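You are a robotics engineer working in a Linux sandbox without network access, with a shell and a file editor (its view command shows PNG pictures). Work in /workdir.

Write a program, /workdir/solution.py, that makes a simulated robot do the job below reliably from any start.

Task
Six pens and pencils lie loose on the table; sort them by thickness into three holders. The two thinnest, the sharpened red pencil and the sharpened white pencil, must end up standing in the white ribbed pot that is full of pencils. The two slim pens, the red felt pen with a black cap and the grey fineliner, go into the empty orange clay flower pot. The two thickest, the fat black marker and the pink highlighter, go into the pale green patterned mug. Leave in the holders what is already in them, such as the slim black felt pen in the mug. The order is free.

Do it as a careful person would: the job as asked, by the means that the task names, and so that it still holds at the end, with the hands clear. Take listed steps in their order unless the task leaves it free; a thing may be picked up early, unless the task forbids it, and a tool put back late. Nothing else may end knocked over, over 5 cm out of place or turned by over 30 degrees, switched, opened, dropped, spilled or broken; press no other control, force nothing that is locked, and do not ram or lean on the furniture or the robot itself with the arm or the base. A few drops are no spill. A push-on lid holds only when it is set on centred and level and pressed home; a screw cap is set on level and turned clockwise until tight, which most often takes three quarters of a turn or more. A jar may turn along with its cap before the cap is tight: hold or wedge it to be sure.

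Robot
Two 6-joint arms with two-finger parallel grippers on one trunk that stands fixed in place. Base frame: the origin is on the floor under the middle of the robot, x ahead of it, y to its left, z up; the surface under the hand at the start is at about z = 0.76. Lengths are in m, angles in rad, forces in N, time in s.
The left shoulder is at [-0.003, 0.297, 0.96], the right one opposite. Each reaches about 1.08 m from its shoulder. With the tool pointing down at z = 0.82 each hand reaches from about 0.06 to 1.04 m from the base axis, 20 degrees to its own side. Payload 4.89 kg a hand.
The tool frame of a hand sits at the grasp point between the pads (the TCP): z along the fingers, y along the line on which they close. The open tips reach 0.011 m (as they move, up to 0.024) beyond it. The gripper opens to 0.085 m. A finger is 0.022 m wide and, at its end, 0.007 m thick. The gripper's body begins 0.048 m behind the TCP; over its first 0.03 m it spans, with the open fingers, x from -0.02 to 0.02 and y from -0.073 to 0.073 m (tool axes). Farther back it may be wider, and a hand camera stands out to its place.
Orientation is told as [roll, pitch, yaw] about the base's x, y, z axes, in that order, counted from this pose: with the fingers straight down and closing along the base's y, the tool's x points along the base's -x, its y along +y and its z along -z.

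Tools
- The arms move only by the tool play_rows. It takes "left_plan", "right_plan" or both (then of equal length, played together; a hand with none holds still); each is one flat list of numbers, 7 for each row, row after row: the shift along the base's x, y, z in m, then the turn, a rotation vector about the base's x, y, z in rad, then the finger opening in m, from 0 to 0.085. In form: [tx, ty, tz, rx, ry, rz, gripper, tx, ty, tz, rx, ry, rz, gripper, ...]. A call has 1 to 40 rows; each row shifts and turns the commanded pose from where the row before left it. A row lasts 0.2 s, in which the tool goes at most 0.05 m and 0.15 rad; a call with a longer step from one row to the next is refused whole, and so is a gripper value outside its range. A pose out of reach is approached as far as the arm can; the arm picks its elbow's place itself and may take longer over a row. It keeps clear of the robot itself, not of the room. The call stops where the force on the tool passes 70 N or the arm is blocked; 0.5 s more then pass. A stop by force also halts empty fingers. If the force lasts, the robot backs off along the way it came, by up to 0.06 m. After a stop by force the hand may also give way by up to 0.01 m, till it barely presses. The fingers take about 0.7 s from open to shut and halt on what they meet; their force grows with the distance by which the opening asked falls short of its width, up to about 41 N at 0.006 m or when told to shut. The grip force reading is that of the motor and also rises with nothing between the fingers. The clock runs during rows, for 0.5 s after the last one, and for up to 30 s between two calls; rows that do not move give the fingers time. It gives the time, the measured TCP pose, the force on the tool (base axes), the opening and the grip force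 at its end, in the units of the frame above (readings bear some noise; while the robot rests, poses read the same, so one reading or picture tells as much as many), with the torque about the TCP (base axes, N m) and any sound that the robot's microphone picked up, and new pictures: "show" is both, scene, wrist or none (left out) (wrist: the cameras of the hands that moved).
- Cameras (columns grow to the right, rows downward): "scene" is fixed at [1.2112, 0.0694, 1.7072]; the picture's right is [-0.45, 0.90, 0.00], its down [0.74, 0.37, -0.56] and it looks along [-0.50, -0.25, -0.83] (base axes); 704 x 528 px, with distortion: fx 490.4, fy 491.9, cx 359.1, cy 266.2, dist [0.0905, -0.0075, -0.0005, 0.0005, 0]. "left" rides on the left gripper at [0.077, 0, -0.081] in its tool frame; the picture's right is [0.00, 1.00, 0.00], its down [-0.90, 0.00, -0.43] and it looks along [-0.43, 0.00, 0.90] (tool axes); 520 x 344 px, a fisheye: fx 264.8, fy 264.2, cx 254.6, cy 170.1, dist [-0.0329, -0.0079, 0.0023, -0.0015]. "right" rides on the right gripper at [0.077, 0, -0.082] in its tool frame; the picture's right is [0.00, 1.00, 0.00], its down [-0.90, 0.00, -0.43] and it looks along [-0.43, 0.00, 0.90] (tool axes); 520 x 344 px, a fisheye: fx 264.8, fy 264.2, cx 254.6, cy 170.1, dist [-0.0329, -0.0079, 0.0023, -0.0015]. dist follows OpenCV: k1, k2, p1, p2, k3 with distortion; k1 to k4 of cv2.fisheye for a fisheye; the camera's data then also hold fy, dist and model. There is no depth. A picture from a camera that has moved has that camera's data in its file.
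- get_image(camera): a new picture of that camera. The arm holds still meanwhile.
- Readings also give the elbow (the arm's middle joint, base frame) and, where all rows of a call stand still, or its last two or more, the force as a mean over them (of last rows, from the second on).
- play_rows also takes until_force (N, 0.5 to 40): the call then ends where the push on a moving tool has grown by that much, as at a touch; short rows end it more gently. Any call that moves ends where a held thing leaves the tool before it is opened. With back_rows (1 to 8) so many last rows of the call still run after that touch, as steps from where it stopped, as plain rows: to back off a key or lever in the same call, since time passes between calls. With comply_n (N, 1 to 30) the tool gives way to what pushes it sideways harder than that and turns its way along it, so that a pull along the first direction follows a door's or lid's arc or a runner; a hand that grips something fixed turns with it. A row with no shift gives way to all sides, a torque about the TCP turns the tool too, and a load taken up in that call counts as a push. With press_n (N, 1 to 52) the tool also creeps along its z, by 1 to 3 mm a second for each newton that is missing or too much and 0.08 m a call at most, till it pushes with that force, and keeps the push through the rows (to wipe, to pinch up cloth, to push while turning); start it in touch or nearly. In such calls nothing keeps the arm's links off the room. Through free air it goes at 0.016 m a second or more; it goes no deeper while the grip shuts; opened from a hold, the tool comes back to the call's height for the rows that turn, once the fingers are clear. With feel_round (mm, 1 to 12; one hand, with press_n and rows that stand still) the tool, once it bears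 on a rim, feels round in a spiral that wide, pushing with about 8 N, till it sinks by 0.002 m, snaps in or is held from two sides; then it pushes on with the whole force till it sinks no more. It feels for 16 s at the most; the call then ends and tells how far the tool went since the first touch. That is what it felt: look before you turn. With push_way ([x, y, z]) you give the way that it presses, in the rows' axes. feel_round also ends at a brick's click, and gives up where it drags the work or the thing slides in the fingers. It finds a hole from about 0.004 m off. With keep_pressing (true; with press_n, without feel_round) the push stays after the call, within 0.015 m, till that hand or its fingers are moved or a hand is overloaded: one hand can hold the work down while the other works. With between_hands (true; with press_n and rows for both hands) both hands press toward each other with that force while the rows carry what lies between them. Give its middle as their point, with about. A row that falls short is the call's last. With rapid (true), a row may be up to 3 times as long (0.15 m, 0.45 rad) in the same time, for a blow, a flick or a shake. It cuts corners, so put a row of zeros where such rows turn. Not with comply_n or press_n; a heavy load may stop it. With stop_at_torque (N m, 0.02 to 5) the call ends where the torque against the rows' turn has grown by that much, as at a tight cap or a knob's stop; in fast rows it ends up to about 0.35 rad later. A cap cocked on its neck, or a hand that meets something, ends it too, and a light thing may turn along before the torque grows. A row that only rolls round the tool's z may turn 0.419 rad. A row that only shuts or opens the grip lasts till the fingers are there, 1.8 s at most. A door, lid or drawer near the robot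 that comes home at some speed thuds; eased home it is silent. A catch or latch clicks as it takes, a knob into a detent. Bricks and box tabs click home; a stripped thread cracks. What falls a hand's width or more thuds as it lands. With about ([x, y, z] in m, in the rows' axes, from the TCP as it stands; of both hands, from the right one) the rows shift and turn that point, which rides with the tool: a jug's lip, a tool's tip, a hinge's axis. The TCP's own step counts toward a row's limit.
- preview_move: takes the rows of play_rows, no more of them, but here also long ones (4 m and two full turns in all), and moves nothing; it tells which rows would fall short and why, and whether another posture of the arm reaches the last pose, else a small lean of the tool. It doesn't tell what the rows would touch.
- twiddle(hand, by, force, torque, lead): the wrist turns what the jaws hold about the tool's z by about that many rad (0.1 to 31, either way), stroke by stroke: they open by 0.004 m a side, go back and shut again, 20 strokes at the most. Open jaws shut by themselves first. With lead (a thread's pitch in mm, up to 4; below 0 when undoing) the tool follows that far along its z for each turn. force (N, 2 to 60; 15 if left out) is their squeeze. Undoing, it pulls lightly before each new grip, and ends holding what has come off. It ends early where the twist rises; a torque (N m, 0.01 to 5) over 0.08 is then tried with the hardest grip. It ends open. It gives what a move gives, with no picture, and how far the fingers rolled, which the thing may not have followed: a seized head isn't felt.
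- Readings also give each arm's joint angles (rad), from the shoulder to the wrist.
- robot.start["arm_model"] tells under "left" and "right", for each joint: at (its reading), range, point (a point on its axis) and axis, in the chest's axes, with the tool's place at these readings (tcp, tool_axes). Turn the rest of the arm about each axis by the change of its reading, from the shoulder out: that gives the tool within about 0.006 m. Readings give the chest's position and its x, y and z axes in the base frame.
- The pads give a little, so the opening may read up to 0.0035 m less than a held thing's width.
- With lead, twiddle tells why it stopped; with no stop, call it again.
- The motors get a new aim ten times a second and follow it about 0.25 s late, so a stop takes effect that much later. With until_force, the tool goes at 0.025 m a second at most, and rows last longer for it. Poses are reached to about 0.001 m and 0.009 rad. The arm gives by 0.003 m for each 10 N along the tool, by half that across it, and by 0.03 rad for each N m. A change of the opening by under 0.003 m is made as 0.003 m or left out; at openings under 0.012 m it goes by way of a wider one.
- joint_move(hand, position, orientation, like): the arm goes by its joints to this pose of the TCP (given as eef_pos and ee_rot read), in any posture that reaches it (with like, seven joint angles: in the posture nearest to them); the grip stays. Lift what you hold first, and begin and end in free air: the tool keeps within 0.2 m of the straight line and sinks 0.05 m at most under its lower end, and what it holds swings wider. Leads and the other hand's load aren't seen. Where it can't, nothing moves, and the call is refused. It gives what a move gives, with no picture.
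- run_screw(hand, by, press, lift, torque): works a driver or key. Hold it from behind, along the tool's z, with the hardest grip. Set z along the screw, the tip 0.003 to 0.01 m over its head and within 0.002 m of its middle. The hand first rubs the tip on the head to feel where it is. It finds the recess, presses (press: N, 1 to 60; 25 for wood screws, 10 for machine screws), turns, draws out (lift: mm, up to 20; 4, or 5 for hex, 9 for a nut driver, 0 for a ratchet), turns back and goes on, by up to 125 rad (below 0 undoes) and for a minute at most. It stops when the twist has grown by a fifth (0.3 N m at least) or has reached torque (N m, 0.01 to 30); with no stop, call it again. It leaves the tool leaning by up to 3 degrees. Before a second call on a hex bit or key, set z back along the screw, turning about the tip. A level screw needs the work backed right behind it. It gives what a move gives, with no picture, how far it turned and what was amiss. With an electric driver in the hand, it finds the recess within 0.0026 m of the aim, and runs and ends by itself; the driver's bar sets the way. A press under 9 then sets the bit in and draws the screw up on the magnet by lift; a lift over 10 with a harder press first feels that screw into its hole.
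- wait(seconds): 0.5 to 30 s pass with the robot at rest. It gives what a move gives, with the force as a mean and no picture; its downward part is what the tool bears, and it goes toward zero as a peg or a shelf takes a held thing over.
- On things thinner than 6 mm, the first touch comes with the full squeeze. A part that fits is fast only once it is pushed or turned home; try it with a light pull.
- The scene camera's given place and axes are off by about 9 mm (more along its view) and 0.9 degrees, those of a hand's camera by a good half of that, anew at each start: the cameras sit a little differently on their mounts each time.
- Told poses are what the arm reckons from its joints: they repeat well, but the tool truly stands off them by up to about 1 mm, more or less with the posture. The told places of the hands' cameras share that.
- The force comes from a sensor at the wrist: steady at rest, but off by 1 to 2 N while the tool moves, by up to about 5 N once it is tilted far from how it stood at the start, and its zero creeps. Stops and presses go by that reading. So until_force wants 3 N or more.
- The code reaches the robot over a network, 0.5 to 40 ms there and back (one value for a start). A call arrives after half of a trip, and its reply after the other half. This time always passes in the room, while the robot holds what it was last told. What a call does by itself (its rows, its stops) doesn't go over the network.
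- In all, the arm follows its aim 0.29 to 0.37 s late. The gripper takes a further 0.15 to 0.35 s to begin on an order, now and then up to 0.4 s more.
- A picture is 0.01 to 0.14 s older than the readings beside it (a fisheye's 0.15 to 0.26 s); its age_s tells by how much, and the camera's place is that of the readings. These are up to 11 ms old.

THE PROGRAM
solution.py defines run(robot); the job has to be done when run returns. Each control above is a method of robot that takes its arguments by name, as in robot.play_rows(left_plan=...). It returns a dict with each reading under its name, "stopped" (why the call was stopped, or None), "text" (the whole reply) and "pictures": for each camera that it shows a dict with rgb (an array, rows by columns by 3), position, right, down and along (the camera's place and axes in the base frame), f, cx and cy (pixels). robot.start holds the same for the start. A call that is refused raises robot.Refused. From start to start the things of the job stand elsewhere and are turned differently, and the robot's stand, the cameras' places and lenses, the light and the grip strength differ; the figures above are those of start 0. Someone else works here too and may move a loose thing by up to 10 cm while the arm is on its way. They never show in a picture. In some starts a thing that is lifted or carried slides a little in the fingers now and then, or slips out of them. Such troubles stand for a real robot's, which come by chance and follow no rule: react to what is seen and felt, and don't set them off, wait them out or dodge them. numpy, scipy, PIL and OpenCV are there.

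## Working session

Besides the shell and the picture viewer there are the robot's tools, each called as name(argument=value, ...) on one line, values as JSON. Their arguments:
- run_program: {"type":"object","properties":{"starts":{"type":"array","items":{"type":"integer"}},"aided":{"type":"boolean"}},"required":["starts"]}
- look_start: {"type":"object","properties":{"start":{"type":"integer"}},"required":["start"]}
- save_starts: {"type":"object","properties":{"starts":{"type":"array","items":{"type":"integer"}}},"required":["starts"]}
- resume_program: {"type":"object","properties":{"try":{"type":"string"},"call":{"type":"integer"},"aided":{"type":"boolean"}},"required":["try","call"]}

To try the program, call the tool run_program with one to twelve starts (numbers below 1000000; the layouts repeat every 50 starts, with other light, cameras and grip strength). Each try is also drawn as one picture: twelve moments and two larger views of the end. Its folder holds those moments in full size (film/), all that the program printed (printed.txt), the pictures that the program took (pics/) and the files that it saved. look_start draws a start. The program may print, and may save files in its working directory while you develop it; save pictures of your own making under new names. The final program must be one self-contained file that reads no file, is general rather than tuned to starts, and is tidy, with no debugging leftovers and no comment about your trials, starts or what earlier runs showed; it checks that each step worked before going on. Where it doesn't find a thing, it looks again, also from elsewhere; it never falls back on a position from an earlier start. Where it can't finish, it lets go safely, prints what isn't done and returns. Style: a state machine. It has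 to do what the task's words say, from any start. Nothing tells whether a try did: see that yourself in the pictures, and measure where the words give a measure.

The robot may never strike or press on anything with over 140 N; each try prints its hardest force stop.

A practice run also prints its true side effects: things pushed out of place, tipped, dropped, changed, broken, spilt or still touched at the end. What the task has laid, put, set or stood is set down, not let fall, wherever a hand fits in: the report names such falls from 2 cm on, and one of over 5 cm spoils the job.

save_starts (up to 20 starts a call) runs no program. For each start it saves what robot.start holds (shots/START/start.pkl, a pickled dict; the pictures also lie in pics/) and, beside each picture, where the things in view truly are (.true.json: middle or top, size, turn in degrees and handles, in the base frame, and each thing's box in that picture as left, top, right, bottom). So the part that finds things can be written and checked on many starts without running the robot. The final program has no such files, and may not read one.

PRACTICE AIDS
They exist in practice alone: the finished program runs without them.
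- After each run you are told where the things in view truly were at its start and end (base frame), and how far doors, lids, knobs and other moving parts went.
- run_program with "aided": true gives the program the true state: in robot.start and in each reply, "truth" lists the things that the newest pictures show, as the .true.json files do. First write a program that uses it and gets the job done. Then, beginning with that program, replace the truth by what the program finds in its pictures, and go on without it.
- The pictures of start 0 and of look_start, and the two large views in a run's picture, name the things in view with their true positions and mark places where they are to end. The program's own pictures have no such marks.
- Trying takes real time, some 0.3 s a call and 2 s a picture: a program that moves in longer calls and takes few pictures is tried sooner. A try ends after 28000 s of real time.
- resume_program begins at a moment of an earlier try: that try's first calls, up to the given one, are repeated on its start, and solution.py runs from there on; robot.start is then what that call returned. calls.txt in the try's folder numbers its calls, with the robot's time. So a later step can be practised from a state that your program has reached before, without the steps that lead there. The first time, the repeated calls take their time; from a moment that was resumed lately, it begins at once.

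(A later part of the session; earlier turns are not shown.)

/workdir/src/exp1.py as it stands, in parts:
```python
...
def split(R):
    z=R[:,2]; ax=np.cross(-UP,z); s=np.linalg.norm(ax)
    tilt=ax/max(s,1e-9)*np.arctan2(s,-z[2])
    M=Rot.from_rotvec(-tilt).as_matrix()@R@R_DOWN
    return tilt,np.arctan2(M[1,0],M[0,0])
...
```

View /workdir/runs/016_start17006/film.png

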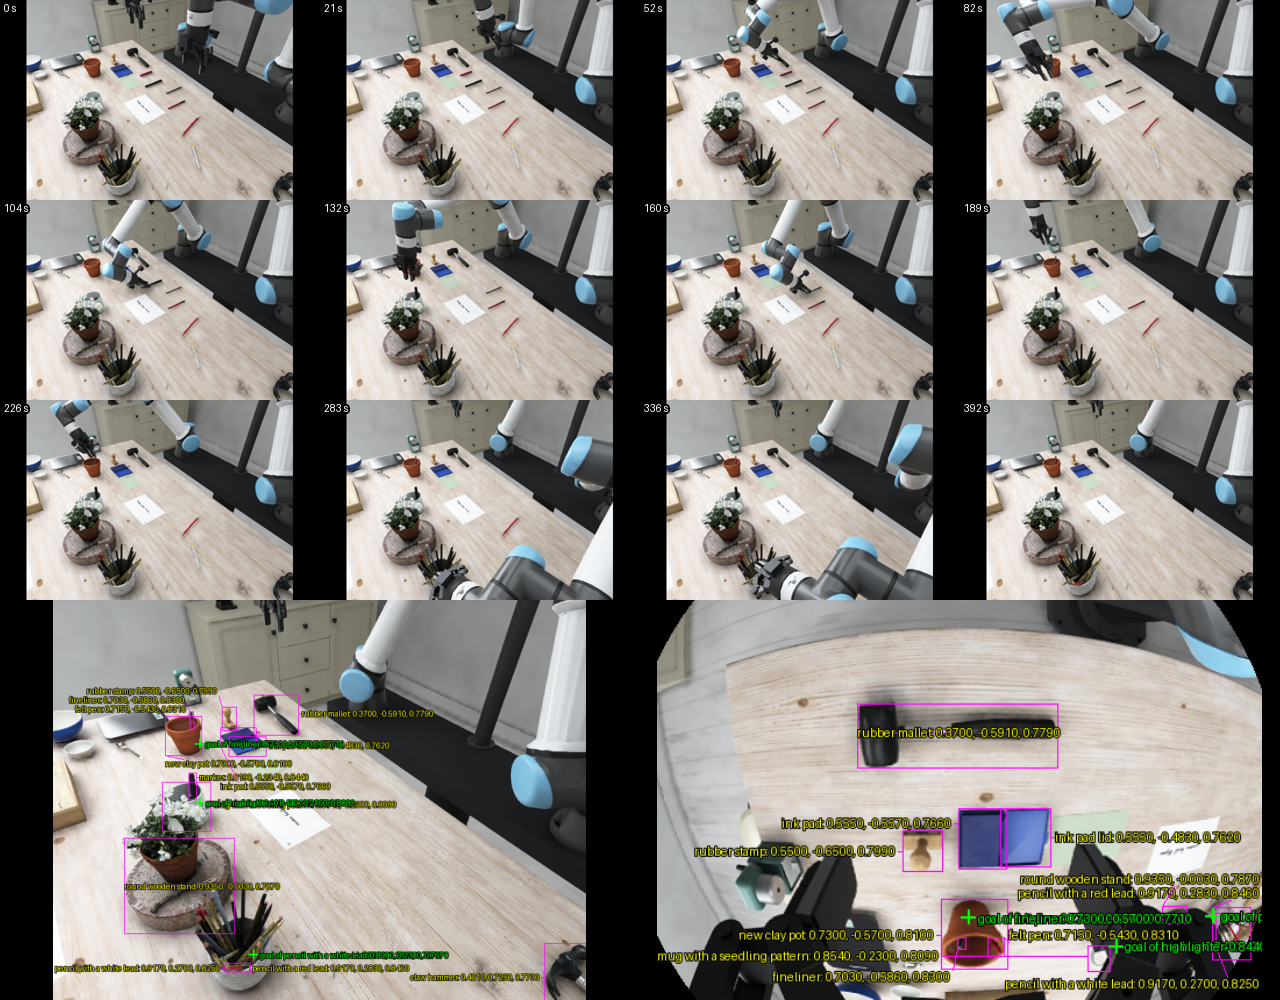

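```bash
cd /workdir; cat runs/016_start17006/trace.txt | cut -c1-170 | head -70; cat > t_sum.py <<'E'
import sys,glob,re,numpy as np
for d in sorted(sum((glob.glob('/workdir/runs/'+a) for a in sys.argv[1:]),[])):
    t=open(d+'/trace.txt').read(); f=lambda p:[float(x) for x in re.findall(p,t)]
    L=lambda s:'\n'.join(l for l in t.split('\n') if f'] {s} ' in l)
    g=lambda s,p:[float(x) for x in re.findall(p,L(s))] or [np.nan]
    print(d.split('/')[-1],'survey min %.2f'%min(g('survey',r'[a-z]:([\d.]+) ')),'near min %.2f'%min(g('approach',r'[a-z]:([\d.]+)')),'give',min(f(r'give (-?[\d.]+)')),max(f(r'give (-?[\d.]+)')),'m',min(f(r' m ([\d.]+)')),
      'new',min(f(r'new ([\d.]+)')),'rim',min(f(r'rim ([\d.]+)')),'off',max(f(r'off ([\d.]+)')),'pinch',min(g('pinch',r'short (-?[\d.]+)')),max(g('pinch',r'short (-?[\d.]+)')),'lower',min(g('lower',r'short (-?[\d.]+)')),max(g('lower',r'short (-?[\d.]+)')),'cost',max(f(r'cost ([\d.]+)')),'UNT'*('UNTOUCHED' in t))
E
python3 t_sum.py '016*'
```

```text
[17|24s] survey None -> choose (11.7s) highlighter:0.97 marker:0.78 fineliner:0.99 pen:0.99 pencil:0.98 pencil:1.02 {'potted plant': [0.916, -0.005], 'clay pot': [0.731, 
[23|43s] choose pink highlighter -> plan (0.6s) rim 0.78 off 0.7
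[23|43s] plan pink highlighter -> approach (2.2s) right a45 end0 skew0.0
[28|54s] approach pink highlighter -> pinch (0.1s) highlighter:1.02 highlighter:1.02
[33|61s] pinch pink highlighter -> sight (0.1s) short -1.2
[35|65s] sight pink highlighter -> carry (0.2s) give 0.2 y 1.0 m 1.00 rim 0.67 off 0.0
[36|68s] carry pink highlighter -> aim (0.8s) cost 1.61 up [-0.03  0.22  0.97]
[38|70s] aim pink highlighter -> lower (0.1s) give 0.2 y 1.0 m 1.00 rim 0.54 off 1.1
[39|77s] lower pink highlighter -> release (0.0s) short 0.2
[42|82s] release pink highlighter -> confirm (0.0s) 
[48|90s] confirm pink highlighter -> choose (0.6s) rim 0.82 off 0.0 new 0.99
[48|90s] choose black marker -> plan (0.0s) 
[48|90s] plan black marker -> approach (2.8s) right a38 end0 skew0.0
[53|102s] approach black marker -> pinch (0.3s) marker:1.02 marker:1.00
[58|108s] pinch black marker -> sight (0.1s) short -1.4
[60|112s] sight black marker -> carry (0.2s) give -0.2 y 1.0 m 0.94 rim 0.71 off 1.0
[61|116s] carry black marker -> aim (0.7s) cost 3.41 up [-0.09  0.    1.  ]
[63|117s] aim black marker -> lower (0.1s) give -0.2 y 1.0 m 0.90 rim 0.71 off 0.7
[64|124s] lower black marker -> release (0.0s) short -1.0
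[67|130s] release black marker -> confirm (0.0s) 
[73|139s] confirm black marker -> choose (0.7s) rim 0.85 off 0.7 new 0.99
[79|146s] choose grey fineliner -> plan (0.6s) rim 0.73 off 0.0
[79|146s] plan grey fineliner -> approach (0.7s) right a45 end0 skew0.0
[84|154s] approach grey fineliner -> pinch (0.3s) fineliner:0.98 fineliner:1.00
[89|161s] pinch grey fineliner -> sight (0.0s) short -0.9
[91|166s] sight grey fineliner -> carry (0.2s) give -0.2 y 0.5 m 0.99 rim 0.65 off 0.5
[92|169s] carry grey fineliner -> aim (0.6s) cost 0.31 up [-0.19 -0.12  0.97]
[94|170s] aim grey fineliner -> lower (0.1s) give -0.2 y 0.7 m 0.99 rim 0.52 off 0.5
[95|177s] lower grey fineliner -> release (0.0s) short 1.3
[98|182s] release grey fineliner -> confirm (0.0s) 
[104|189s] confirm grey fineliner -> choose (1.0s) rim 0.72 off 0.0 fineliner:0.12(no [ 0.9  -0.71]) new 0.75
[104|189s] choose red felt pen -> plan (0.0s) 
[104|189s] plan red felt pen -> approach (0.6s) right a45 end0 skew0.0
[109|197s] approach red felt pen -> pinch (0.2s) pen:1.02 pen:1.02
[114|204s] pinch red felt pen -> sight (0.1s) short -0.6
[116|209s] sight red felt pen -> carry (0.2s) give 0.2 y 0.2 m 0.99 rim 0.58 off 1.1
[117|214s] carry red felt pen -> aim (0.7s) cost 0.43 up [-0.09  0.2   0.97]
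[119|215s] aim red felt pen -> lower (0.1s) give -0.3 y 0.6 m 0.95 rim 0.47 off 1.1
[120|222s] lower red felt pen -> release (0.0s) short 1.2
[123|227s] release red felt pen -> confirm (0.0s) 
[129|234s] confirm red felt pen -> choose (0.6s) rim 0.75 off 0.0 new 0.97
[140|254s] choose white pencil -> plan (0.9s) rim 0.57 off 1.0
[140|254s] plan white pencil -> approach (1.6s) left a45 end0 skew0.0
[145|262s] approach white pencil -> pinch (0.2s) pencil:1.01 pencil:1.02
[150|269s] pinch white pencil -> sight (0.0s) short -1.5
[152|273s] sight white pencil -> carry (0.2s) give 0.1 y 1.3 m 0.97 rim 0.54 off 1.1
[153|276s] carry white pencil -> aim (0.7s) cost 1.71 up [0.09 0.2  0.97]
[155|277s] aim white pencil -> lower (0.1s) give 0.1 y 1.0 m 0.91
[157|288s] lower white pencil -> release (0.0s) short -1.1
[160|293s] release white pencil -> confirm (0.0s) 
[170|307s] confirm white pencil -> choose (1.0s) rim 0.54 off 2.5 new 0.72
[170|307s] choose red pencil -> plan (0.0s) 
[170|307s] plan red pencil -> approach (0.7s) left a55 end0 skew0.0
[175|316s] approach red pencil -> pinch (0.2s) pencil:1.02 pencil:1.01
[180|322s] pinch red pencil -> sight (0.0s) short -1.7
[182|326s] sight red pencil -> carry (0.2s) give 0.1 y -1.9 m 0.98 rim 0.52 off 0.7
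[183|330s] carry red pencil -> aim (0.8s) cost 3.13 up [0.07 0.14 0.99]
[185|331s] aim red pencil -> lower (0.1s) give 0.1 y -2.1 m 0.99
[187|341s] lower red pencil -> release (0.0s) short -0.3
[190|346s] release red pencil -> confirm (0.0s) 
[200|360s] confirm red pencil -> choose (1.1s) rim 0.54 off 1.1 new 0.84
[200|360s] choose red pencil -> survey (0.0s) 
[219|388s] survey red pencil -> choose (1.6s) marker:0.21(no [1.17 0.28]) fineliner:0.41(no [0.39 0.67]) pen:0.05(no [1.13 0.23]) pencil:0.28(no [1.1  0.21]) {'potted pla
[219|388s] choose red pencil -> finish (0.0s) 
[220|392s] finish red pencil -> None (0.0s) 
016_start14003 survey min 0.88 near min 0.95 give -0.3 0.2 m 0.92 new 0.77 rim 0.46 off 2.9 pinch -1.5 -0.8 lower -1.8 2.0 cost 3.38 
016_start15004 survey min 0.87 near min 0.93 give -8.4 0.2 m 0.88 new 0.6 rim 0.42 off 2.1 pinch -1.7 -0.9 lower -6.4 0.7 cost 3.84 
016_start16005 survey min 0.97 near min 1.01 give -0.3 0.2 m 0.87 new 0.61 rim 0.49 off 1.8 pinch -2.1 -1.2 lower -1.9 -0.4 cost 4.57 
016_start17006 survey min 0.78 near min 0.98 give -0.3 0.2 m 0.9 new 0.72 rim 0.47 off 2.5 pinch -1.7 -0.6 lower -1.1 1.3 cost 3.41 
016_start18007 survey min 0.90 near min 1.00 give -0.3 0.3 m 0.76 new 0.6 rim 0.5 off 2.2 pinch -1.5 -0.6 lower -2.5 1.5 cost 2.82 
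```

```bash
cd /workdir; grep -n -B4 -A4 "give -[3-9]" runs/016_start15004/trace.txt | cut -c1-150; grep -h "give -\?[1-9]" runs/01[123]*/trace.txt | cut -c1-120 | head -30
```

```text
12-[48|88s] choose black marker -> plan (0.0s) 
13-[48|88s] plan black marker -> approach (2.4s) right a38 end0 skew0.0
14-[53|99s] approach black marker -> pinch (0.3s) marker:1.02 marker:0.93
15-[58|106s] pinch black marker -> sight (0.0s) short -1.4
16:[60|111s] sight black marker -> carry (0.2s) give -3.7 y 0.3 m 0.94 rim 0.69 off 1.1
17-[61|114s] carry black marker -> aim (0.5s) cost 3.84 up [0.01 0.16 0.99]
18:[63|115s] aim black marker -> lower (0.1s) give -3.7 y 0.1 m 0.95 rim 0.42 off 1.4
19-[64|124s] lower black marker -> release (0.0s) short -6.4
20-[67|129s] release black marker -> confirm (0.0s) 
21-[73|136s] confirm black marker -> choose (0.6s) rim 0.84 off 0.5 new 0.96
22-[79|143s] choose grey fineliner -> plan (0.5s) rim 0.78 off 0.5
--
32-[104|188s] choose red felt pen -> plan (0.0s) 
33-[104|188s] plan red felt pen -> approach (0.7s) right a45 end0 skew0.0
34-[109|196s] approach red felt pen -> pinch (0.2s) pen:1.02 pen:1.02
35-[114|204s] pinch red felt pen -> sight (0.1s) short -1.0
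36:[116|208s] sight red felt pen -> carry (0.2s) give -3.8 y 0.3 m 0.96 rim 0.65 off 1.1
37-[117|212s] carry red felt pen -> aim (0.6s) cost 0.50 up [0.15 0.17 0.97]
38:[119|213s] aim red felt pen -> lower (0.1s) give -3.3 y -0.1 m 0.88 rim 0.54 off 0.7
39-[120|220s] lower red felt pen -> release (0.0s) short 0.4
40-[123|225s] release red felt pen -> confirm (0.0s) 
41-[129|231s] confirm red felt pen -> choose (0.6s) rim 0.78 off 0.5 new 0.98
42-[140|252s] choose white pencil -> plan (0.8s) rim 0.60 off 0.5
--
44-[145|260s] approach white pencil -> pinch (0.2s) pencil:1.01 pencil:1.02
45-[150|268s] pinch white pencil -> sight (0.0s) short -1.0
46-[152|272s] sight white pencil -> carry (0.2s) give -0.4 y 1.6 m 0.97 rim 0.52 off 2.1
47-[153|276s] carry white pencil -> aim (0.7s) cost 1.54 up [0.01 0.16 0.99]
48:[155|277s] aim white pencil -> lower (0.1s) give -4.4 y 0.1 m 0.97
49-[157|288s] lower white pencil -> release (0.0s) short -3.3
50-[160|294s] release white pencil -> confirm (0.0s) 
51-[170|306s] confirm white pencil -> choose (1.1s) rim 0.57 off 1.1 pencil:0.06(no [0.95 0.22]) new 0.60
52-[170|306s] choose red pencil -> plan (0.0s) 
53-[170|306s] plan red pencil -> approach (0.8s) left a45 end0 skew0.0
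54-[175|314s] approach red pencil -> pinch (0.2s) pencil:1.02 pencil:1.02
55-[180|321s] pinch red pencil -> sight (0.0s) short -1.2
56:[182|324s] sight red pencil -> carry (0.2s) give -8.4 y -0.4 m 0.98 rim 0.50 off 1.4
57-[183|329s] carry red pencil -> aim (0.8s) cost 2.67 up [0.07 0.14 0.99]
58:[185|330s] aim red pencil -> lower (0.1s) give -8.4 y 0.1 m 0.99
59-[187|340s] lower red pencil -> release (0.0s) short -1.0
60-[190|347s] release red pencil -> confirm (0.0s) 
61-[200|360s] confirm red pencil -> choose (1.1s) rim 0.55 off 0.0 new 0.90
62-[200|360s] choose red pencil -> survey (0.0s) 
[116|200s] sight red felt pen -> carry (0.2s) give -5.8 y 0.1 m 0.77 rim 0.58 off 0.7
[119|205s] aim red felt pen -> lower (0.1s) give -5.3 y -0.0 m 0.95
[184|324s] sight red pencil -> put_back (0.2s) give -5.4 y 0.0 m 0.33
[201|356s] sight red pencil -> put_back (0.2s) give -7.4 y 0.5 m 0.34
[218|387s] sight red pencil -> put_back (0.2s) give -3.9 y 0.5 m 0.36
[61|96s] sight black marker -> carry (0.2s) give -3.7 y -0.2 m 0.94 rim 0.72 off 1.0
[64|101s] aim black marker -> lower (0.1s) give -10.2 y -0.3 m 0.91
[121|188s] aim red felt pen -> lower (0.1s) give -2.3 y -1.6 m 0.77
[186|307s] sight red pencil -> carry (0.2s) give -4.9 y -0.2 m 0.64 rim 0.49 off 1.0
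[189|312s] aim red pencil -> lower (0.1s) give -7.9 y 0.3 m 0.71
[95|155s] aim grey fineliner -> lower (0.1s) give -3.7 y -0.3 m 0.98
[117|202s] sight red felt pen -> carry (0.2s) give -13.3 y -0.7 m 0.90 rim 0.70 off 1.8
[120|208s] aim red felt pen -> lower (0.1s) give -12.8 y -0.6 m 0.74
[176|354s] aim white pencil -> lower (0.1s) give -6.9 y -0.1 m 0.95
[224|446s] sight red pencil -> carry (1.5s) give -6.9 y -1.1 m 0.98 rim 0.43 off 10.0 rim 0.48 off 0.5
[227|454s] aim red pencil -> lower (0.1s) give -5.9 y -0.7 m 0.99
[61|99s] sight black marker -> carry (0.2s) give -3.2 y -0.0 m 0.83 rim 0.78 off 1.1
[64|103s] aim black marker -> lower (0.1s) give -1.7 y -0.1 m 0.82
[118|202s] sight red felt pen -> carry (79.8s) give -5.3 y -0.3 m 0.95 rim 0.68 off 0.5
[121|244s] aim red felt pen -> lower (0.1s) give -5.3 y -0.1 m 0.85
[60|96s] sight black marker -> carry (0.2s) give -3.7 y -0.5 m 0.85 rim 0.75 off 1.5
[63|100s] aim black marker -> lower (0.1s) give -4.7 y 0.0 m 0.84
[116|199s] sight red felt pen -> carry (0.2s) give -2.8 y -0.4 m 0.93 rim 0.60 off 1.0
[119|206s] aim red felt pen -> lower (0.1s) give -3.3 y 0.0 m 0.90
```

run_program(starts=[19008,20010,21012,22013,23014])

```text
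start 19008: the program ran to its end; ended at 374 s after 221 calls; force stops 0; side effects: none; picture: runs/017_start19008/film.png
truly, at the start (base frame, m): pencil with a red lead middle [0.365, 0.264, 0.764], turned -11.0 degrees; pencil pot top [0.849, 0.238, 0.767], turned -90.0 degrees; round wooden stand middle [0.885, -0.003, 0.787], turned -90.0 degrees; pencil with a white lead middle [0.48, 0.197, 0.763], turned -15.0 degrees; marker middle [0.414, -0.25, 0.767], turned -90.0 degrees; mug with a seedling pattern middle [0.843, -0.236, 0.809], turned -151.0 degrees; highlighter middle [0.394, -0.38, 0.768], turned -90.0 degrees; felt pen middle [0.405, 0.0, 0.765], turned -90.0 degrees; new clay pot middle [0.831, -0.418, 0.81], turned 135.0 degrees; fineliner middle [0.335, -0.12, 0.764], turned -90.0 degrees; front left viola flower middle [0.829, 0.001, 0.978], turned -90.0 degrees; lowest front viola flower middle [0.818, -0.019, 0.958], turned -90.0 degrees; mount board card middle [0.515, -0.36, 0.761], turned -87.0 degrees; high middle viola flower middle [0.862, -0.02, 1.011], turned -90.0 degrees; right-hand viola flower middle [0.849, -0.058, 0.99], turned -90.0 degrees; ink pad lid middle [0.505, -0.483, 0.762], turned to 180.0 degrees (shut 0.0, open 180.0)
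truly, at the end (base frame, m): pencil with a red lead middle [0.854, 0.286, 0.847], turned 86.0 degrees; pencil pot top [0.849, 0.238, 0.767], turned -90.0 degrees; round wooden stand middle [0.885, -0.003, 0.787], turned -90.0 degrees; pencil with a white lead middle [0.862, 0.277, 0.829], turned 80.0 degrees; marker middle [0.85, -0.243, 0.844], turned -44.0 degrees; mug with a seedling pattern middle [0.843, -0.236, 0.809], turned -151.0 degrees; highlighter middle [0.846, -0.224, 0.808], turned 81.0 degrees; felt pen middle [0.831, -0.387, 0.83], turned -1.0 degrees; new clay pot middle [0.831, -0.418, 0.81], turned 135.0 degrees; fineliner middle [0.852, -0.442, 0.83], turned -149.0 degrees; rubber mallet middle [0.32, -0.591, 0.779], turned -90.0 degrees; claw hammer middle [0.351, 0.725, 0.773], turned -90.0 degrees; rubber stamp middle [0.5, -0.65, 0.799], turned -90.0 degrees; ink pad middle [0.505, -0.557, 0.766], turned 0.0 degrees; ink pad lid middle [0.505, -0.483, 0.762], turned to 180.0 degrees (shut 0.0, open 180.0); twig plant label middle [0.612, 0.547, 0.766], turned -158.0 degrees
truly, parts that move: ink pad lid turns from 0 (shut) to 180 (open) degrees: 180 at the start, 180 to 180 on the way, 180 at the end; front left nail slides from 0 (shut) to 20 (open) mm: 0 at the start, 0 to 0 on the way, 0 at the end; front right nail slides from 0 (shut) to 20 (open) mm: 0 at the start, 0 to 0 on the way, 0 at the end
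states 65 tries [1, 1, 1, 1, 1, 1]

start 20010: the program ran to its end; ended at 411 s after 223 calls; force stops 0; side effects: none; picture: runs/017_start20010/film.png
truly, at the start (base frame, m): pencil with a red lead middle [0.686, 0.43, 0.764], turned -128.0 degrees; pencil pot top [0.849, 0.288, 0.767], turned -90.0 degrees; round wooden stand middle [0.885, 0.047, 0.787], turned -90.0 degrees; pencil with a white lead middle [0.68, 0.23, 0.763], turned -98.0 degrees; marker middle [0.414, -0.2, 0.767], turned -90.0 degrees; mug with a seedling pattern middle [0.963, -0.131, 0.809], turned 0.0 degrees; highlighter middle [0.394, -0.33, 0.768], turned -90.0 degrees; felt pen middle [0.405, 0.05, 0.765], turned -90.0 degrees; new clay pot middle [0.718, -0.552, 0.81], turned 142.0 degrees; fineliner middle [0.335, -0.07, 0.764], turned -90.0 degrees; front left viola flower middle [0.829, 0.052, 0.978], turned -90.0 degrees; lowest front viola flower middle [0.818, 0.031, 0.958], turned -90.0 degrees; mount board card middle [0.515, -0.31, 0.761], turned -87.0 degrees; high middle viola flower middle [0.862, 0.03, 1.011], turned -90.0 degrees; ink pad lid middle [0.505, -0.433, 0.762], turned to 180.0 degrees (shut 0.0, open 180.0); right-hand viola flower middle [0.849, -0.008, 0.99], turned -90.0 degrees
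truly, at the end (base frame, m): pencil with a red lead middle [0.855, 0.336, 0.847], turned 82.0 degrees; pencil pot top [0.849, 0.288, 0.767], turned -90.0 degrees; round wooden stand middle [0.885, 0.047, 0.787], turned -90.0 degrees; pencil with a white lead middle [0.862, 0.329, 0.831], turned 71.0 degrees; marker middle [0.956, -0.114, 0.844], turned -15.0 degrees; mug with a seedling pattern middle [0.963, -0.131, 0.809], turned 0.0 degrees; highlighter middle [0.959, -0.134, 0.808], turned -91.0 degrees; felt pen middle [0.714, -0.522, 0.83], turned 14.0 degrees; new clay pot middle [0.718, -0.552, 0.81], turned 142.0 degrees; fineliner middle [0.7, -0.577, 0.83], turned 150.0 degrees; rubber mallet middle [0.32, -0.541, 0.779], turned -90.0 degrees; claw hammer middle [0.351, 0.775, 0.773], turned -90.0 degrees; rubber stamp middle [0.5, -0.6, 0.799], turned -90.0 degrees; ink pad middle [0.505, -0.507, 0.766], turned 0.0 degrees; ink pad lid middle [0.505, -0.433, 0.762], turned to 180.0 degrees (shut 0.0, open 180.0); twig plant label middle [0.612, 0.598, 0.766], turned -158.0 degrees
truly, parts that move: ink pad lid turns from 0 (shut) to 180 (open) degrees: 180 at the start, 180 to 180 on the way, 180 at the end; front left nail slides from 0 (shut) to 20 (open) mm: 0 at the start, 0 to 0 on the way, 0 at the end; kitchen scale tare button slides from 0 (shut) to 2 (open) mm: -0 at the start, -0 to -0 on the way, -0 at the end
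states 65 tries [1, 1, 1, 1, 1, 1]

start 21012: the program ran to its end; ended at 374 s after 220 calls; force stops 0; side effects: none; picture: runs/017_start21012/film.png
truly, at the start (base frame, m): pencil with a red lead middle [0.574, 0.178, 0.764], turned 64.0 degrees; pencil pot top [0.849, 0.288, 0.767], turned -90.0 degrees; round wooden stand middle [0.885, 0.047, 0.787], turned -90.0 degrees; pencil with a white lead middle [0.419, 0.15, 0.763], turned 162.0 degrees; marker middle [0.414, -0.2, 0.767], turned -90.0 degrees; mug with a seedling pattern middle [0.745, -0.155, 0.809], turned -50.0 degrees; highlighter middle [0.394, -0.33, 0.768], turned -90.0 degrees; felt pen middle [0.405, 0.05, 0.765], turned -90.0 degrees; new clay pot middle [0.707, -0.491, 0.81], turned 98.0 degrees; fineliner middle [0.335, -0.07, 0.764], turned -90.0 degrees; felt pen cap middle [0.721, -0.108, 0.861], turned -175.0 degrees; mount board card middle [0.515, -0.31, 0.761], turned -87.0 degrees; ink pad lid middle [0.505, -0.433, 0.762], turned to 180.0 degrees (shut 0.0, open 180.0); felt pen middle [0.717, -0.125, 0.817], turned -175.0 degrees; ink pad middle [0.505, -0.507, 0.766], turned 0.0 degrees; front left viola flower middle [0.829, 0.051, 0.978], turned -90.0 degrees
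truly, at the end (base frame, m): pencil with a red lead middle [0.854, 0.331, 0.852], turned 69.0 degrees; pencil pot top [0.849, 0.288, 0.767], turned -90.0 degrees; round wooden stand middle [0.885, 0.047, 0.787], turned -90.0 degrees; pencil with a white lead middle [0.859, 0.327, 0.828], turned -97.0 degrees; marker middle [0.732, -0.154, 0.844], turned -43.0 degrees; mug with a seedling pattern middle [0.745, -0.155, 0.809], turned -50.0 degrees; highlighter middle [0.751, -0.159, 0.826], turned -137.0 degrees; felt pen middle [0.681, -0.469, 0.832], turned 44.0 degrees; new clay pot middle [0.707, -0.491, 0.81], turned 98.0 degrees; fineliner middle [0.679, -0.502, 0.83], turned 120.0 degrees; rubber mallet middle [0.32, -0.541, 0.779], turned -90.0 degrees; claw hammer middle [0.351, 0.775, 0.773], turned -90.0 degrees; rubber stamp middle [0.5, -0.6, 0.799], turned -90.0 degrees; ink pad middle [0.505, -0.507, 0.766], turned 0.0 degrees; ink pad lid middle [0.505, -0.433, 0.762], turned to 180.0 degrees (shut 0.0, open 180.0); twig plant label middle [0.613, 0.597, 0.766], turned -158.0 degrees
truly, parts that move: ink pad lid turns from 0 (shut) to 180 (open) degrees: 180 at the start, 180 to 180 on the way, 180 at the end; front right nail slides from 0 (shut) to 20 (open) mm: 0 at the start, 0 to 0 on the way, 0 at the end
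states 65 tries [1, 1, 1, 1, 1, 1]

start 22013: the program ran to its end; ended at 410 s after 223 calls; force stops 0; side effects: none; picture: runs/017_start22013/film.png
truly, at the start (base frame, m): pencil with a red lead middle [0.611, 0.272, 0.764], turned 26.0 degrees; pencil pot top [0.849, 0.338, 0.767], turned -90.0 degrees; round wooden stand middle [0.885, 0.097, 0.787], turned -90.0 degrees; pencil with a white lead middle [0.539, 0.455, 0.763], turned -143.0 degrees; marker middle [0.414, -0.15, 0.767], turned -90.0 degrees; mug with a seedling pattern middle [0.799, -0.113, 0.809], turned -131.0 degrees; highlighter middle [0.394, -0.28, 0.768], turned -90.0 degrees; felt pen middle [0.405, 0.1, 0.765], turned -90.0 degrees; new clay pot middle [0.701, -0.471, 0.81], turned -116.0 degrees; fineliner middle [0.335, -0.02, 0.764], turned -90.0 degrees; front left viola flower middle [0.829, 0.101, 0.978], turned -90.0 degrees; lowest front viola flower middle [0.818, 0.081, 0.958], turned -90.0 degrees; high middle viola flower middle [0.862, 0.08, 1.011], turned -90.0 degrees; right-hand viola flower middle [0.849, 0.042, 0.99], turned -90.0 degrees; pencil with a black lead middle [0.812, 0.318, 0.834], turned 9.0 degrees; low left viola flower middle [0.903, 0.164, 0.951], turned -90.0 degrees
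truly, at the end (base frame, m): pencil with a red lead middle [0.854, 0.385, 0.845], turned -97.0 degrees; pencil pot top [0.849, 0.338, 0.767], turned -90.0 degrees; round wooden stand middle [0.885, 0.097, 0.787], turned -90.0 degrees; pencil with a white lead middle [0.861, 0.379, 0.831], turned 83.0 degrees; marker middle [0.793, -0.091, 0.844], turned -127.0 degrees; mug with a seedling pattern middle [0.799, -0.113, 0.809], turned -131.0 degrees; highlighter middle [0.793, -0.111, 0.824], turned 115.0 degrees; felt pen middle [0.687, -0.444, 0.831], turned 29.0 degrees; new clay pot middle [0.701, -0.471, 0.81], turned -116.0 degrees; fineliner middle [0.671, -0.482, 0.83], turned 118.0 degrees; rubber mallet middle [0.32, -0.491, 0.779], turned -90.0 degrees; rubber stamp middle [0.5, -0.55, 0.799], turned -90.0 degrees; claw hammer middle [0.351, 0.825, 0.773], turned -90.0 degrees; ink pad middle [0.505, -0.457, 0.766], turned 0.0 degrees; twig plant label middle [0.613, 0.647, 0.766], turned -158.0 degrees; ink pad lid middle [0.505, -0.383, 0.762], turned to 180.0 degrees (shut 0.0, open 180.0)
truly, parts that move: ink pad lid turns from 0 (shut) to 180 (open) degrees: 180 at the start, 180 to 180 on the way, 180 at the end
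states 65 tries [1, 1, 1, 1, 1, 1]

start 23014: the program ran to its end; ended at 410 s after 221 calls; force stops 0; side effects: none; picture: runs/017_start23014/film.png
truly, at the start (base frame, m): pencil with a red lead middle [0.641, 0.503, 0.764], turned -77.0 degrees; pencil pot top [0.849, 0.338, 0.767], turned -90.0 degrees; round wooden stand middle [0.885, 0.097, 0.787], turned -90.0 degrees; pencil with a white lead middle [0.315, 0.302, 0.763], turned 129.0 degrees; marker middle [0.414, -0.15, 0.767], turned -90.0 degrees; mug with a seedling pattern middle [0.912, -0.102, 0.809], turned -107.0 degrees; highlighter middle [0.394, -0.28, 0.768], turned -90.0 degrees; felt pen middle [0.405, 0.1, 0.765], turned -90.0 degrees; new clay pot middle [0.808, -0.379, 0.81], turned -56.0 degrees; fineliner middle [0.335, -0.02, 0.764], turned -90.0 degrees; mount board card middle [0.515, -0.26, 0.761], turned -87.0 degrees; scribbled paper sheet middle [0.569, 0.016, 0.76], its own corners [[0.489, 0.116, 0.76], [0.501, -0.093, 0.76], [0.649, -0.085, 0.76], [0.637, 0.125, 0.76]], 100% lying open; marker cap middle [0.363, -0.15, 0.768], turned -90.0 degrees; right-hand viola flower middle [0.849, 0.042, 0.99], turned -90.0 degrees; front left viola flower middle [0.829, 0.101, 0.978], turned -90.0 degrees; lowest front viola flower middle [0.818, 0.081, 0.958], turned -90.0 degrees
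truly, at the end (base frame, m): pencil with a red lead middle [0.861, 0.385, 0.852], turned 85.0 degrees; pencil pot top [0.849, 0.338, 0.767], turned -90.0 degrees; round wooden stand middle [0.885, 0.097, 0.787], turned -90.0 degrees; pencil with a white lead middle [0.853, 0.377, 0.827], turned -88.0 degrees; marker middle [0.931, -0.09, 0.844], turned -75.0 degrees; mug with a seedling pattern middle [0.912, -0.102, 0.809], turned -107.0 degrees; highlighter middle [0.908, -0.074, 0.81], turned -50.0 degrees; felt pen middle [0.781, -0.397, 0.831], turned 121.0 degrees; new clay pot middle [0.808, -0.379, 0.81], turned -56.0 degrees; fineliner middle [0.781, -0.362, 0.83], turned 60.0 degrees; rubber mallet middle [0.32, -0.491, 0.779], turned -90.0 degrees; rubber stamp middle [0.5, -0.55, 0.799], turned -90.0 degrees; claw hammer middle [0.351, 0.825, 0.773], turned -90.0 degrees; ink pad middle [0.505, -0.457, 0.766], turned 0.0 degrees; twig plant label middle [0.613, 0.647, 0.766], turned -158.0 degrees; ink pad lid middle [0.505, -0.383, 0.762], turned to 180.0 degrees (shut 0.0, open 180.0)
truly, parts that move: ink pad lid turns from 0 (shut) to 180 (open) degrees: 180 at the start, 180 to 180 on the way, 180 at the end; front left nail slides from 0 (shut) to 20 (open) mm: 0 at the start, 0 to 0 on the way, 0 at the end; front right nail slides from 0 (shut) to 20 (open) mm: 0 at the start, 0 to 0 on the way, 0 at the end
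states 65 tries [1, 1, 1, 1, 1, 1]
```

```bash
cd /workdir; grep -h "approach.*-> \(plan\|recover\)" runs/01[12367]*/trace.txt | cut -c1-150; python3 t_sum.py '017*'; ls runs/017_start19008; cat runs/017_start19008/printed.txt
```

```text
017_start19008 survey min 0.82 near min 1.01 give -3.4 0.2 m 0.84 new 0.72 rim 0.52 off 2.5 pinch -1.4 -0.7 lower -0.9 2.8 cost 3.8 
017_start20010 survey min 0.68 near min 0.96 give -0.3 0.8 m 0.8 new 0.62 rim 0.52 off 1.6 pinch -1.5 -1.0 lower -1.4 1.3 cost 4.58 
017_start21012 survey min 0.71 near min 0.99 give -0.2 0.3 m 0.87 new 0.74 rim 0.51 off 2.5 pinch -2.1 -0.9 lower -2.1 0.7 cost 4.11 
017_start22013 survey min 0.91 near min 0.97 give -0.3 0.3 m 0.79 new 0.7 rim 0.49 off 2.7 pinch -1.4 -1.0 lower -2.6 0.0 cost 3.6 
017_start23014 survey min 0.85 near min 0.77 give -7.2 0.2 m 0.84 new 0.68 rim 0.48 off 2.1 pinch -1.4 -0.6 lower -2.5 0.5 cost 3.82 
calls.txt
dev.pkl
film
film.png
pics
printed.txt
solution.py
trace.txt
states 65 tries [1, 1, 1, 1, 1, 1]
```

run_program(starts=[24015,25016,26017,27019,28020])

```text
start 24015: the program ran to its end; ended at 451 s after 248 calls; force stops 0; side effects: none; picture: runs/018_start24015/film.png
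truly, at the start (base frame, m): pencil with a red lead middle [0.736, 0.447, 0.764], turned -62.0 degrees; pencil pot top [0.899, 0.338, 0.767], turned -90.0 degrees; round wooden stand middle [0.935, 0.097, 0.787], turned -90.0 degrees; pencil with a white lead middle [0.345, 0.25, 0.763], turned 175.0 degrees; marker middle [0.464, -0.15, 0.767], turned -90.0 degrees; mug with a seedling pattern middle [1.017, -0.108, 0.809], turned 171.0 degrees; highlighter middle [0.444, -0.28, 0.768], turned -90.0 degrees; felt pen middle [0.455, 0.1, 0.765], turned -90.0 degrees; new clay pot middle [0.796, -0.248, 0.81], turned 118.0 degrees; fineliner middle [0.385, -0.02, 0.764], turned -90.0 degrees; felt pen cap middle [0.407, 0.1, 0.765], turned -90.0 degrees; marker cap middle [0.413, -0.15, 0.768], turned -90.0 degrees; mount board card middle [0.565, -0.26, 0.761], turned -87.0 degrees; highlighter cap middle [0.409, -0.28, 0.768], turned -90.0 degrees; scribbled paper sheet middle [0.619, 0.016, 0.76], its own corners [[0.539, 0.116, 0.76], [0.551, -0.093, 0.76], [0.699, -0.085, 0.76], [0.687, 0.125, 0.76]], 100% lying open; front left viola flower middle [0.879, 0.102, 0.978], turned -90.0 degrees
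truly, at the end (base frame, m): pencil with a red lead middle [0.904, 0.386, 0.845], turned -94.0 degrees; pencil pot top [0.899, 0.338, 0.767], turned -90.0 degrees; round wooden stand middle [0.935, 0.097, 0.787], turned -90.0 degrees; pencil with a white lead middle [0.911, 0.38, 0.831], turned -102.0 degrees; marker middle [1.015, -0.111, 0.844], turned -89.0 degrees; mug with a seedling pattern middle [1.017, -0.108, 0.809], turned 171.0 degrees; highlighter middle [1.038, -0.117, 0.828], turned -76.0 degrees; felt pen middle [0.814, -0.273, 0.831], turned -151.0 degrees; new clay pot middle [0.796, -0.248, 0.81], turned 118.0 degrees; fineliner middle [0.769, -0.264, 0.83], turned 133.0 degrees; rubber mallet middle [0.37, -0.491, 0.779], turned -90.0 degrees; claw hammer middle [0.401, 0.825, 0.773], turned -90.0 degrees; rubber stamp middle [0.55, -0.55, 0.799], turned -90.0 degrees; ink pad middle [0.555, -0.457, 0.766], turned 0.0 degrees; ink pad lid middle [0.555, -0.383, 0.762], turned to 180.0 degrees (shut 0.0, open 180.0)
truly, parts that move: ink pad lid turns from 0 (shut) to 180 (open) degrees: 180 at the start, 180 to 180 on the way, 180 at the end; front left nail slides from 0 (shut) to 20 (open) mm: 0 at the start, 0 to 0 on the way, 0 at the end; back left nail slides from 0 (shut) to 20 (open) mm: 0 at the start, 0 to 0 on the way, 0 at the end
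Trouble in plan: neither hand can take the pink highlighter to the mug
states 69 tries [2, 1, 1, 1, 1, 1]

start 25016: the program ran to its end; ended at 400 s after 227 calls; force stops 0; side effects: none; picture: runs/018_start25016/film.png
truly, at the start (base frame, m): pencil with a red lead middle [0.73, 0.525, 0.764], turned 144.0 degrees; round wooden stand middle [0.935, 0.097, 0.787], turned -90.0 degrees; pencil with a white lead middle [0.396, 0.474, 0.763], turned 100.0 degrees; marker middle [0.464, -0.15, 0.767], turned -90.0 degrees; mug with a seedling pattern middle [0.954, -0.099, 0.809], turned -102.0 degrees; highlighter middle [0.444, -0.28, 0.768], turned -90.0 degrees; felt pen middle [0.455, 0.1, 0.765], turned -90.0 degrees; new clay pot middle [0.75, -0.293, 0.81], turned 17.0 degrees; fineliner middle [0.385, -0.02, 0.764], turned -90.0 degrees; marker cap middle [0.413, -0.15, 0.768], turned -90.0 degrees; mount board card middle [0.565, -0.26, 0.761], turned -87.0 degrees; highlighter cap middle [0.409, -0.28, 0.768], turned -90.0 degrees; right-hand viola flower middle [0.899, 0.042, 0.99], turned -90.0 degrees; scribbled paper sheet middle [0.619, 0.016, 0.76], its own corners [[0.539, 0.116, 0.76], [0.551, -0.093, 0.76], [0.699, -0.085, 0.76], [0.687, 0.125, 0.76]], 100% lying open; felt pen cap middle [0.407, 0.1, 0.765], turned -90.0 degrees; lowest front viola flower middle [0.868, 0.081, 0.958], turned -90.0 degrees
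truly, at the end (base frame, m): pencil with a red lead middle [0.904, 0.386, 0.847], turned 87.0 degrees; pencil pot top [0.899, 0.338, 0.767], turned -90.0 degrees; round wooden stand middle [0.935, 0.097, 0.787], turned -90.0 degrees; pencil with a white lead middle [0.916, 0.379, 0.832], turned 70.0 degrees; marker middle [0.961, -0.095, 0.833], turned -56.0 degrees; mug with a seedling pattern middle [0.954, -0.099, 0.809], turned -102.0 degrees; highlighter middle [0.976, -0.069, 0.825], turned -44.0 degrees; felt pen middle [0.734, -0.266, 0.831], turned 29.0 degrees; new clay pot middle [0.75, -0.293, 0.81], turned 17.0 degrees; fineliner middle [0.72, -0.301, 0.83], turned 121.0 degrees; rubber mallet middle [0.37, -0.491, 0.779], turned -90.0 degrees; claw hammer middle [0.401, 0.825, 0.773], turned -90.0 degrees; rubber stamp middle [0.55, -0.55, 0.799], turned -90.0 degrees; ink pad middle [0.555, -0.457, 0.766], turned 0.0 degrees
truly, parts that move: ink pad lid turns from 0 (shut) to 180 (open) degrees: 180 at the start, 180 to 180 on the way, 180 at the end; front left nail slides from 0 (shut) to 20 (open) mm: 0 at the start, 0 to 0 on the way, 0 at the end
Trouble in lower: the black marker did not reach the holder's floor
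states 70 tries [1, 2, 1, 1, 1, 1]

start 26017: the program ran to its end; ended at 384 s after 222 calls; force stops 0; side effects: none; picture: runs/018_start26017/film.png
truly, at the start (base frame, m): pencil with a red lead middle [0.404, 0.36, 0.764], turned -89.0 degrees; pencil pot top [0.849, 0.288, 0.767], turned -90.0 degrees; round wooden stand middle [0.885, 0.047, 0.787], turned -90.0 degrees; pencil with a white lead middle [0.502, 0.48, 0.763], turned -11.0 degrees; marker middle [0.414, -0.2, 0.767], turned -90.0 degrees; mug with a seedling pattern middle [0.81, -0.191, 0.809], turned -104.0 degrees; highlighter middle [0.394, -0.33, 0.768], turned -90.0 degrees; felt pen middle [0.405, 0.05, 0.765], turned -90.0 degrees; new clay pot middle [0.844, -0.358, 0.81], turned -116.0 degrees; fineliner middle [0.335, -0.07, 0.764], turned -90.0 degrees; felt pen cap middle [0.834, -0.144, 0.861], turned 131.0 degrees; felt pen middle [0.818, -0.151, 0.817], turned 131.0 degrees; mount board card middle [0.515, -0.31, 0.761], turned -87.0 degrees; right-hand viola flower middle [0.849, -0.008, 0.99], turned -90.0 degrees; front left viola flower middle [0.829, 0.051, 0.978], turned -90.0 degrees; lowest front viola flower middle [0.818, 0.031, 0.958], turned -90.0 degrees
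truly, at the end (base frame, m): pencil with a red lead middle [0.854, 0.336, 0.847], turned 86.0 degrees; pencil pot top [0.849, 0.288, 0.767], turned -90.0 degrees; round wooden stand middle [0.885, 0.047, 0.787], turned -90.0 degrees; pencil with a white lead middle [0.863, 0.33, 0.831], turned 77.0 degrees; marker middle [0.833, -0.196, 0.843], turned -150.0 degrees; mug with a seedling pattern middle [0.81, -0.191, 0.809], turned -104.0 degrees; highlighter middle [0.794, -0.184, 0.826], turned 123.0 degrees; felt pen middle [0.82, -0.346, 0.828], turned 62.0 degrees; new clay pot middle [0.844, -0.358, 0.81], turned -116.0 degrees; fineliner middle [0.864, -0.382, 0.83], turned -134.0 degrees; rubber mallet middle [0.32, -0.541, 0.779], turned -90.0 degrees; claw hammer middle [0.351, 0.775, 0.773], turned -90.0 degrees; rubber stamp middle [0.5, -0.6, 0.799], turned -90.0 degrees; ink pad middle [0.505, -0.507, 0.766], turned 0.0 degrees; ink pad lid middle [0.505, -0.433, 0.762], turned to 180.0 degrees (shut 0.0, open 180.0); twig plant label middle [0.613, 0.597, 0.766], turned -158.0 degrees
truly, parts that move: ink pad lid turns from 0 (shut) to 180 (open) degrees: 180 at the start, 180 to 180 on the way, 180 at the end; front left nail slides from 0 (shut) to 20 (open) mm: 0 at the start, 0 to 0 on the way, 0 at the end; front right nail slides from 0 (shut) to 20 (open) mm: 0 at the start, 0 to 0 on the way, 0 at the end
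states 65 tries [1, 1, 1, 1, 1, 1]

start 27019: the program ran to its end; ended at 389 s after 221 calls; force stops 0; side effects: none; picture: runs/018_start27019/film.png
truly, at the start (base frame, m): pencil with a red lead middle [0.675, 0.432, 0.764], turned 12.0 degrees; pencil pot top [0.849, 0.238, 0.767], turned -90.0 degrees; round wooden stand middle [0.885, -0.003, 0.787], turned -90.0 degrees; pencil with a white lead middle [0.38, 0.236, 0.763], turned -53.0 degrees; marker middle [0.414, -0.25, 0.767], turned -90.0 degrees; mug with a seedling pattern middle [0.815, -0.229, 0.809], turned -159.0 degrees; highlighter middle [0.394, -0.38, 0.768], turned -90.0 degrees; felt pen middle [0.405, 0.0, 0.765], turned -90.0 degrees; new clay pot middle [0.754, -0.446, 0.81], turned 52.0 degrees; fineliner middle [0.335, -0.12, 0.764], turned -90.0 degrees; front left viola flower middle [0.829, 0.002, 0.978], turned -90.0 degrees; felt pen cap middle [0.867, -0.222, 0.861], turned 76.0 degrees; mount board card middle [0.515, -0.36, 0.761], turned -87.0 degrees; right-hand viola flower middle [0.849, -0.058, 0.99], turned -90.0 degrees; lowest front viola flower middle [0.818, -0.019, 0.958], turned -90.0 degrees; high middle viola flower middle [0.862, -0.02, 1.011], turned -90.0 degrees
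truly, at the end (base frame, m): pencil with a red lead middle [0.85, 0.28, 0.854], turned 88.0 degrees; pencil pot top [0.849, 0.238, 0.767], turned -90.0 degrees; round wooden stand middle [0.885, -0.003, 0.787], turned -90.0 degrees; pencil with a white lead middle [0.863, 0.28, 0.831], turned 79.0 degrees; marker middle [0.845, -0.25, 0.844], turned 14.0 degrees; mug with a seedling pattern middle [0.815, -0.229, 0.809], turned -159.0 degrees; highlighter middle [0.812, -0.234, 0.825], turned 120.0 degrees; felt pen middle [0.738, -0.473, 0.831], turned 151.0 degrees; new clay pot middle [0.754, -0.446, 0.81], turned 52.0 degrees; fineliner middle [0.729, -0.425, 0.831], turned 45.0 degrees; rubber mallet middle [0.32, -0.591, 0.779], turned -90.0 degrees; claw hammer middle [0.351, 0.725, 0.773], turned -90.0 degrees; rubber stamp middle [0.5, -0.65, 0.799], turned -90.0 degrees; ink pad middle [0.505, -0.557, 0.766], turned 0.0 degrees; ink pad lid middle [0.505, -0.483, 0.762], turned to 180.0 degrees (shut 0.0, open 180.0); twig plant label middle [0.612, 0.548, 0.766], turned -158.0 degrees
truly, parts that move: ink pad lid turns from 0 (shut) to 180 (open) degrees: 180 at the start, 180 to 180 on the way, 180 at the end
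states 65 tries [1, 1, 1, 1, 1, 1]

start 28020: the program ran to its end; ended at 415 s after 228 calls; force stops 0; side effects: none; picture: runs/018_start28020/film.png
truly, at the start (base frame, m): pencil with a red lead middle [0.615, 0.221, 0.764], turned -147.0 degrees; pencil pot top [0.849, 0.288, 0.767], turned -90.0 degrees; round wooden stand middle [0.885, 0.047, 0.787], turned -90.0 degrees; pencil with a white lead middle [0.441, 0.121, 0.763], turned 2.0 degrees; marker middle [0.414, -0.2, 0.767], turned -90.0 degrees; mug with a seedling pattern middle [0.869, -0.165, 0.809], turned -139.0 degrees; highlighter middle [0.394, -0.33, 0.768], turned -90.0 degrees; felt pen middle [0.405, 0.05, 0.765], turned -90.0 degrees; new clay pot middle [0.739, -0.395, 0.81], turned -21.0 degrees; fineliner middle [0.335, -0.07, 0.764], turned -90.0 degrees; front left viola flower middle [0.829, 0.051, 0.978], turned -90.0 degrees; right-hand viola flower middle [0.849, -0.008, 0.99], turned -90.0 degrees; mount board card middle [0.515, -0.31, 0.761], turned -87.0 degrees; lowest front viola flower middle [0.818, 0.031, 0.958], turned -90.0 degrees; high middle viola flower middle [0.862, 0.03, 1.011], turned -90.0 degrees; felt pen cap middle [0.916, -0.14, 0.861], turned 97.0 degrees
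truly, at the end (base frame, m): pencil with a red lead middle [0.855, 0.336, 0.847], turned 84.0 degrees; pencil pot top [0.849, 0.288, 0.767], turned -90.0 degrees; round wooden stand middle [0.885, 0.047, 0.787], turned -90.0 degrees; pencil with a white lead middle [0.864, 0.328, 0.831], turned 74.0 degrees; marker middle [0.885, -0.138, 0.833], turned 19.0 degrees; mug with a seedling pattern middle [0.869, -0.165, 0.809], turned -139.0 degrees; felt pen middle [0.737, -0.364, 0.83], turned 13.0 degrees; new clay pot middle [0.739, -0.395, 0.81], turned -21.0 degrees; fineliner middle [0.711, -0.409, 0.83], turned 121.0 degrees; rubber mallet middle [0.32, -0.541, 0.779], turned -90.0 degrees; claw hammer middle [0.351, 0.775, 0.773], turned -90.0 degrees; rubber stamp middle [0.5, -0.6, 0.799], turned -90.0 degrees; ink pad middle [0.505, -0.507, 0.766], turned 0.0 degrees; ink pad lid middle [0.505, -0.433, 0.762], turned to 180.0 degrees (shut 0.0, open 180.0); twig plant label middle [0.613, 0.597, 0.766], turned -158.0 degrees; twig plant label middle [0.626, 0.673, 0.765], turned 169.0 degrees
truly, parts that move: ink pad lid turns from 0 (shut) to 180 (open) degrees: 180 at the start, 180 to 180 on the way, 180 at the end; front right nail slides from 0 (shut) to 20 (open) mm: 0 at the start, 0 to 0 on the way, 0 at the end
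Trouble in lower: the black marker did not reach the holder's floor
states 70 tries [1, 2, 1, 1, 1, 1]
```

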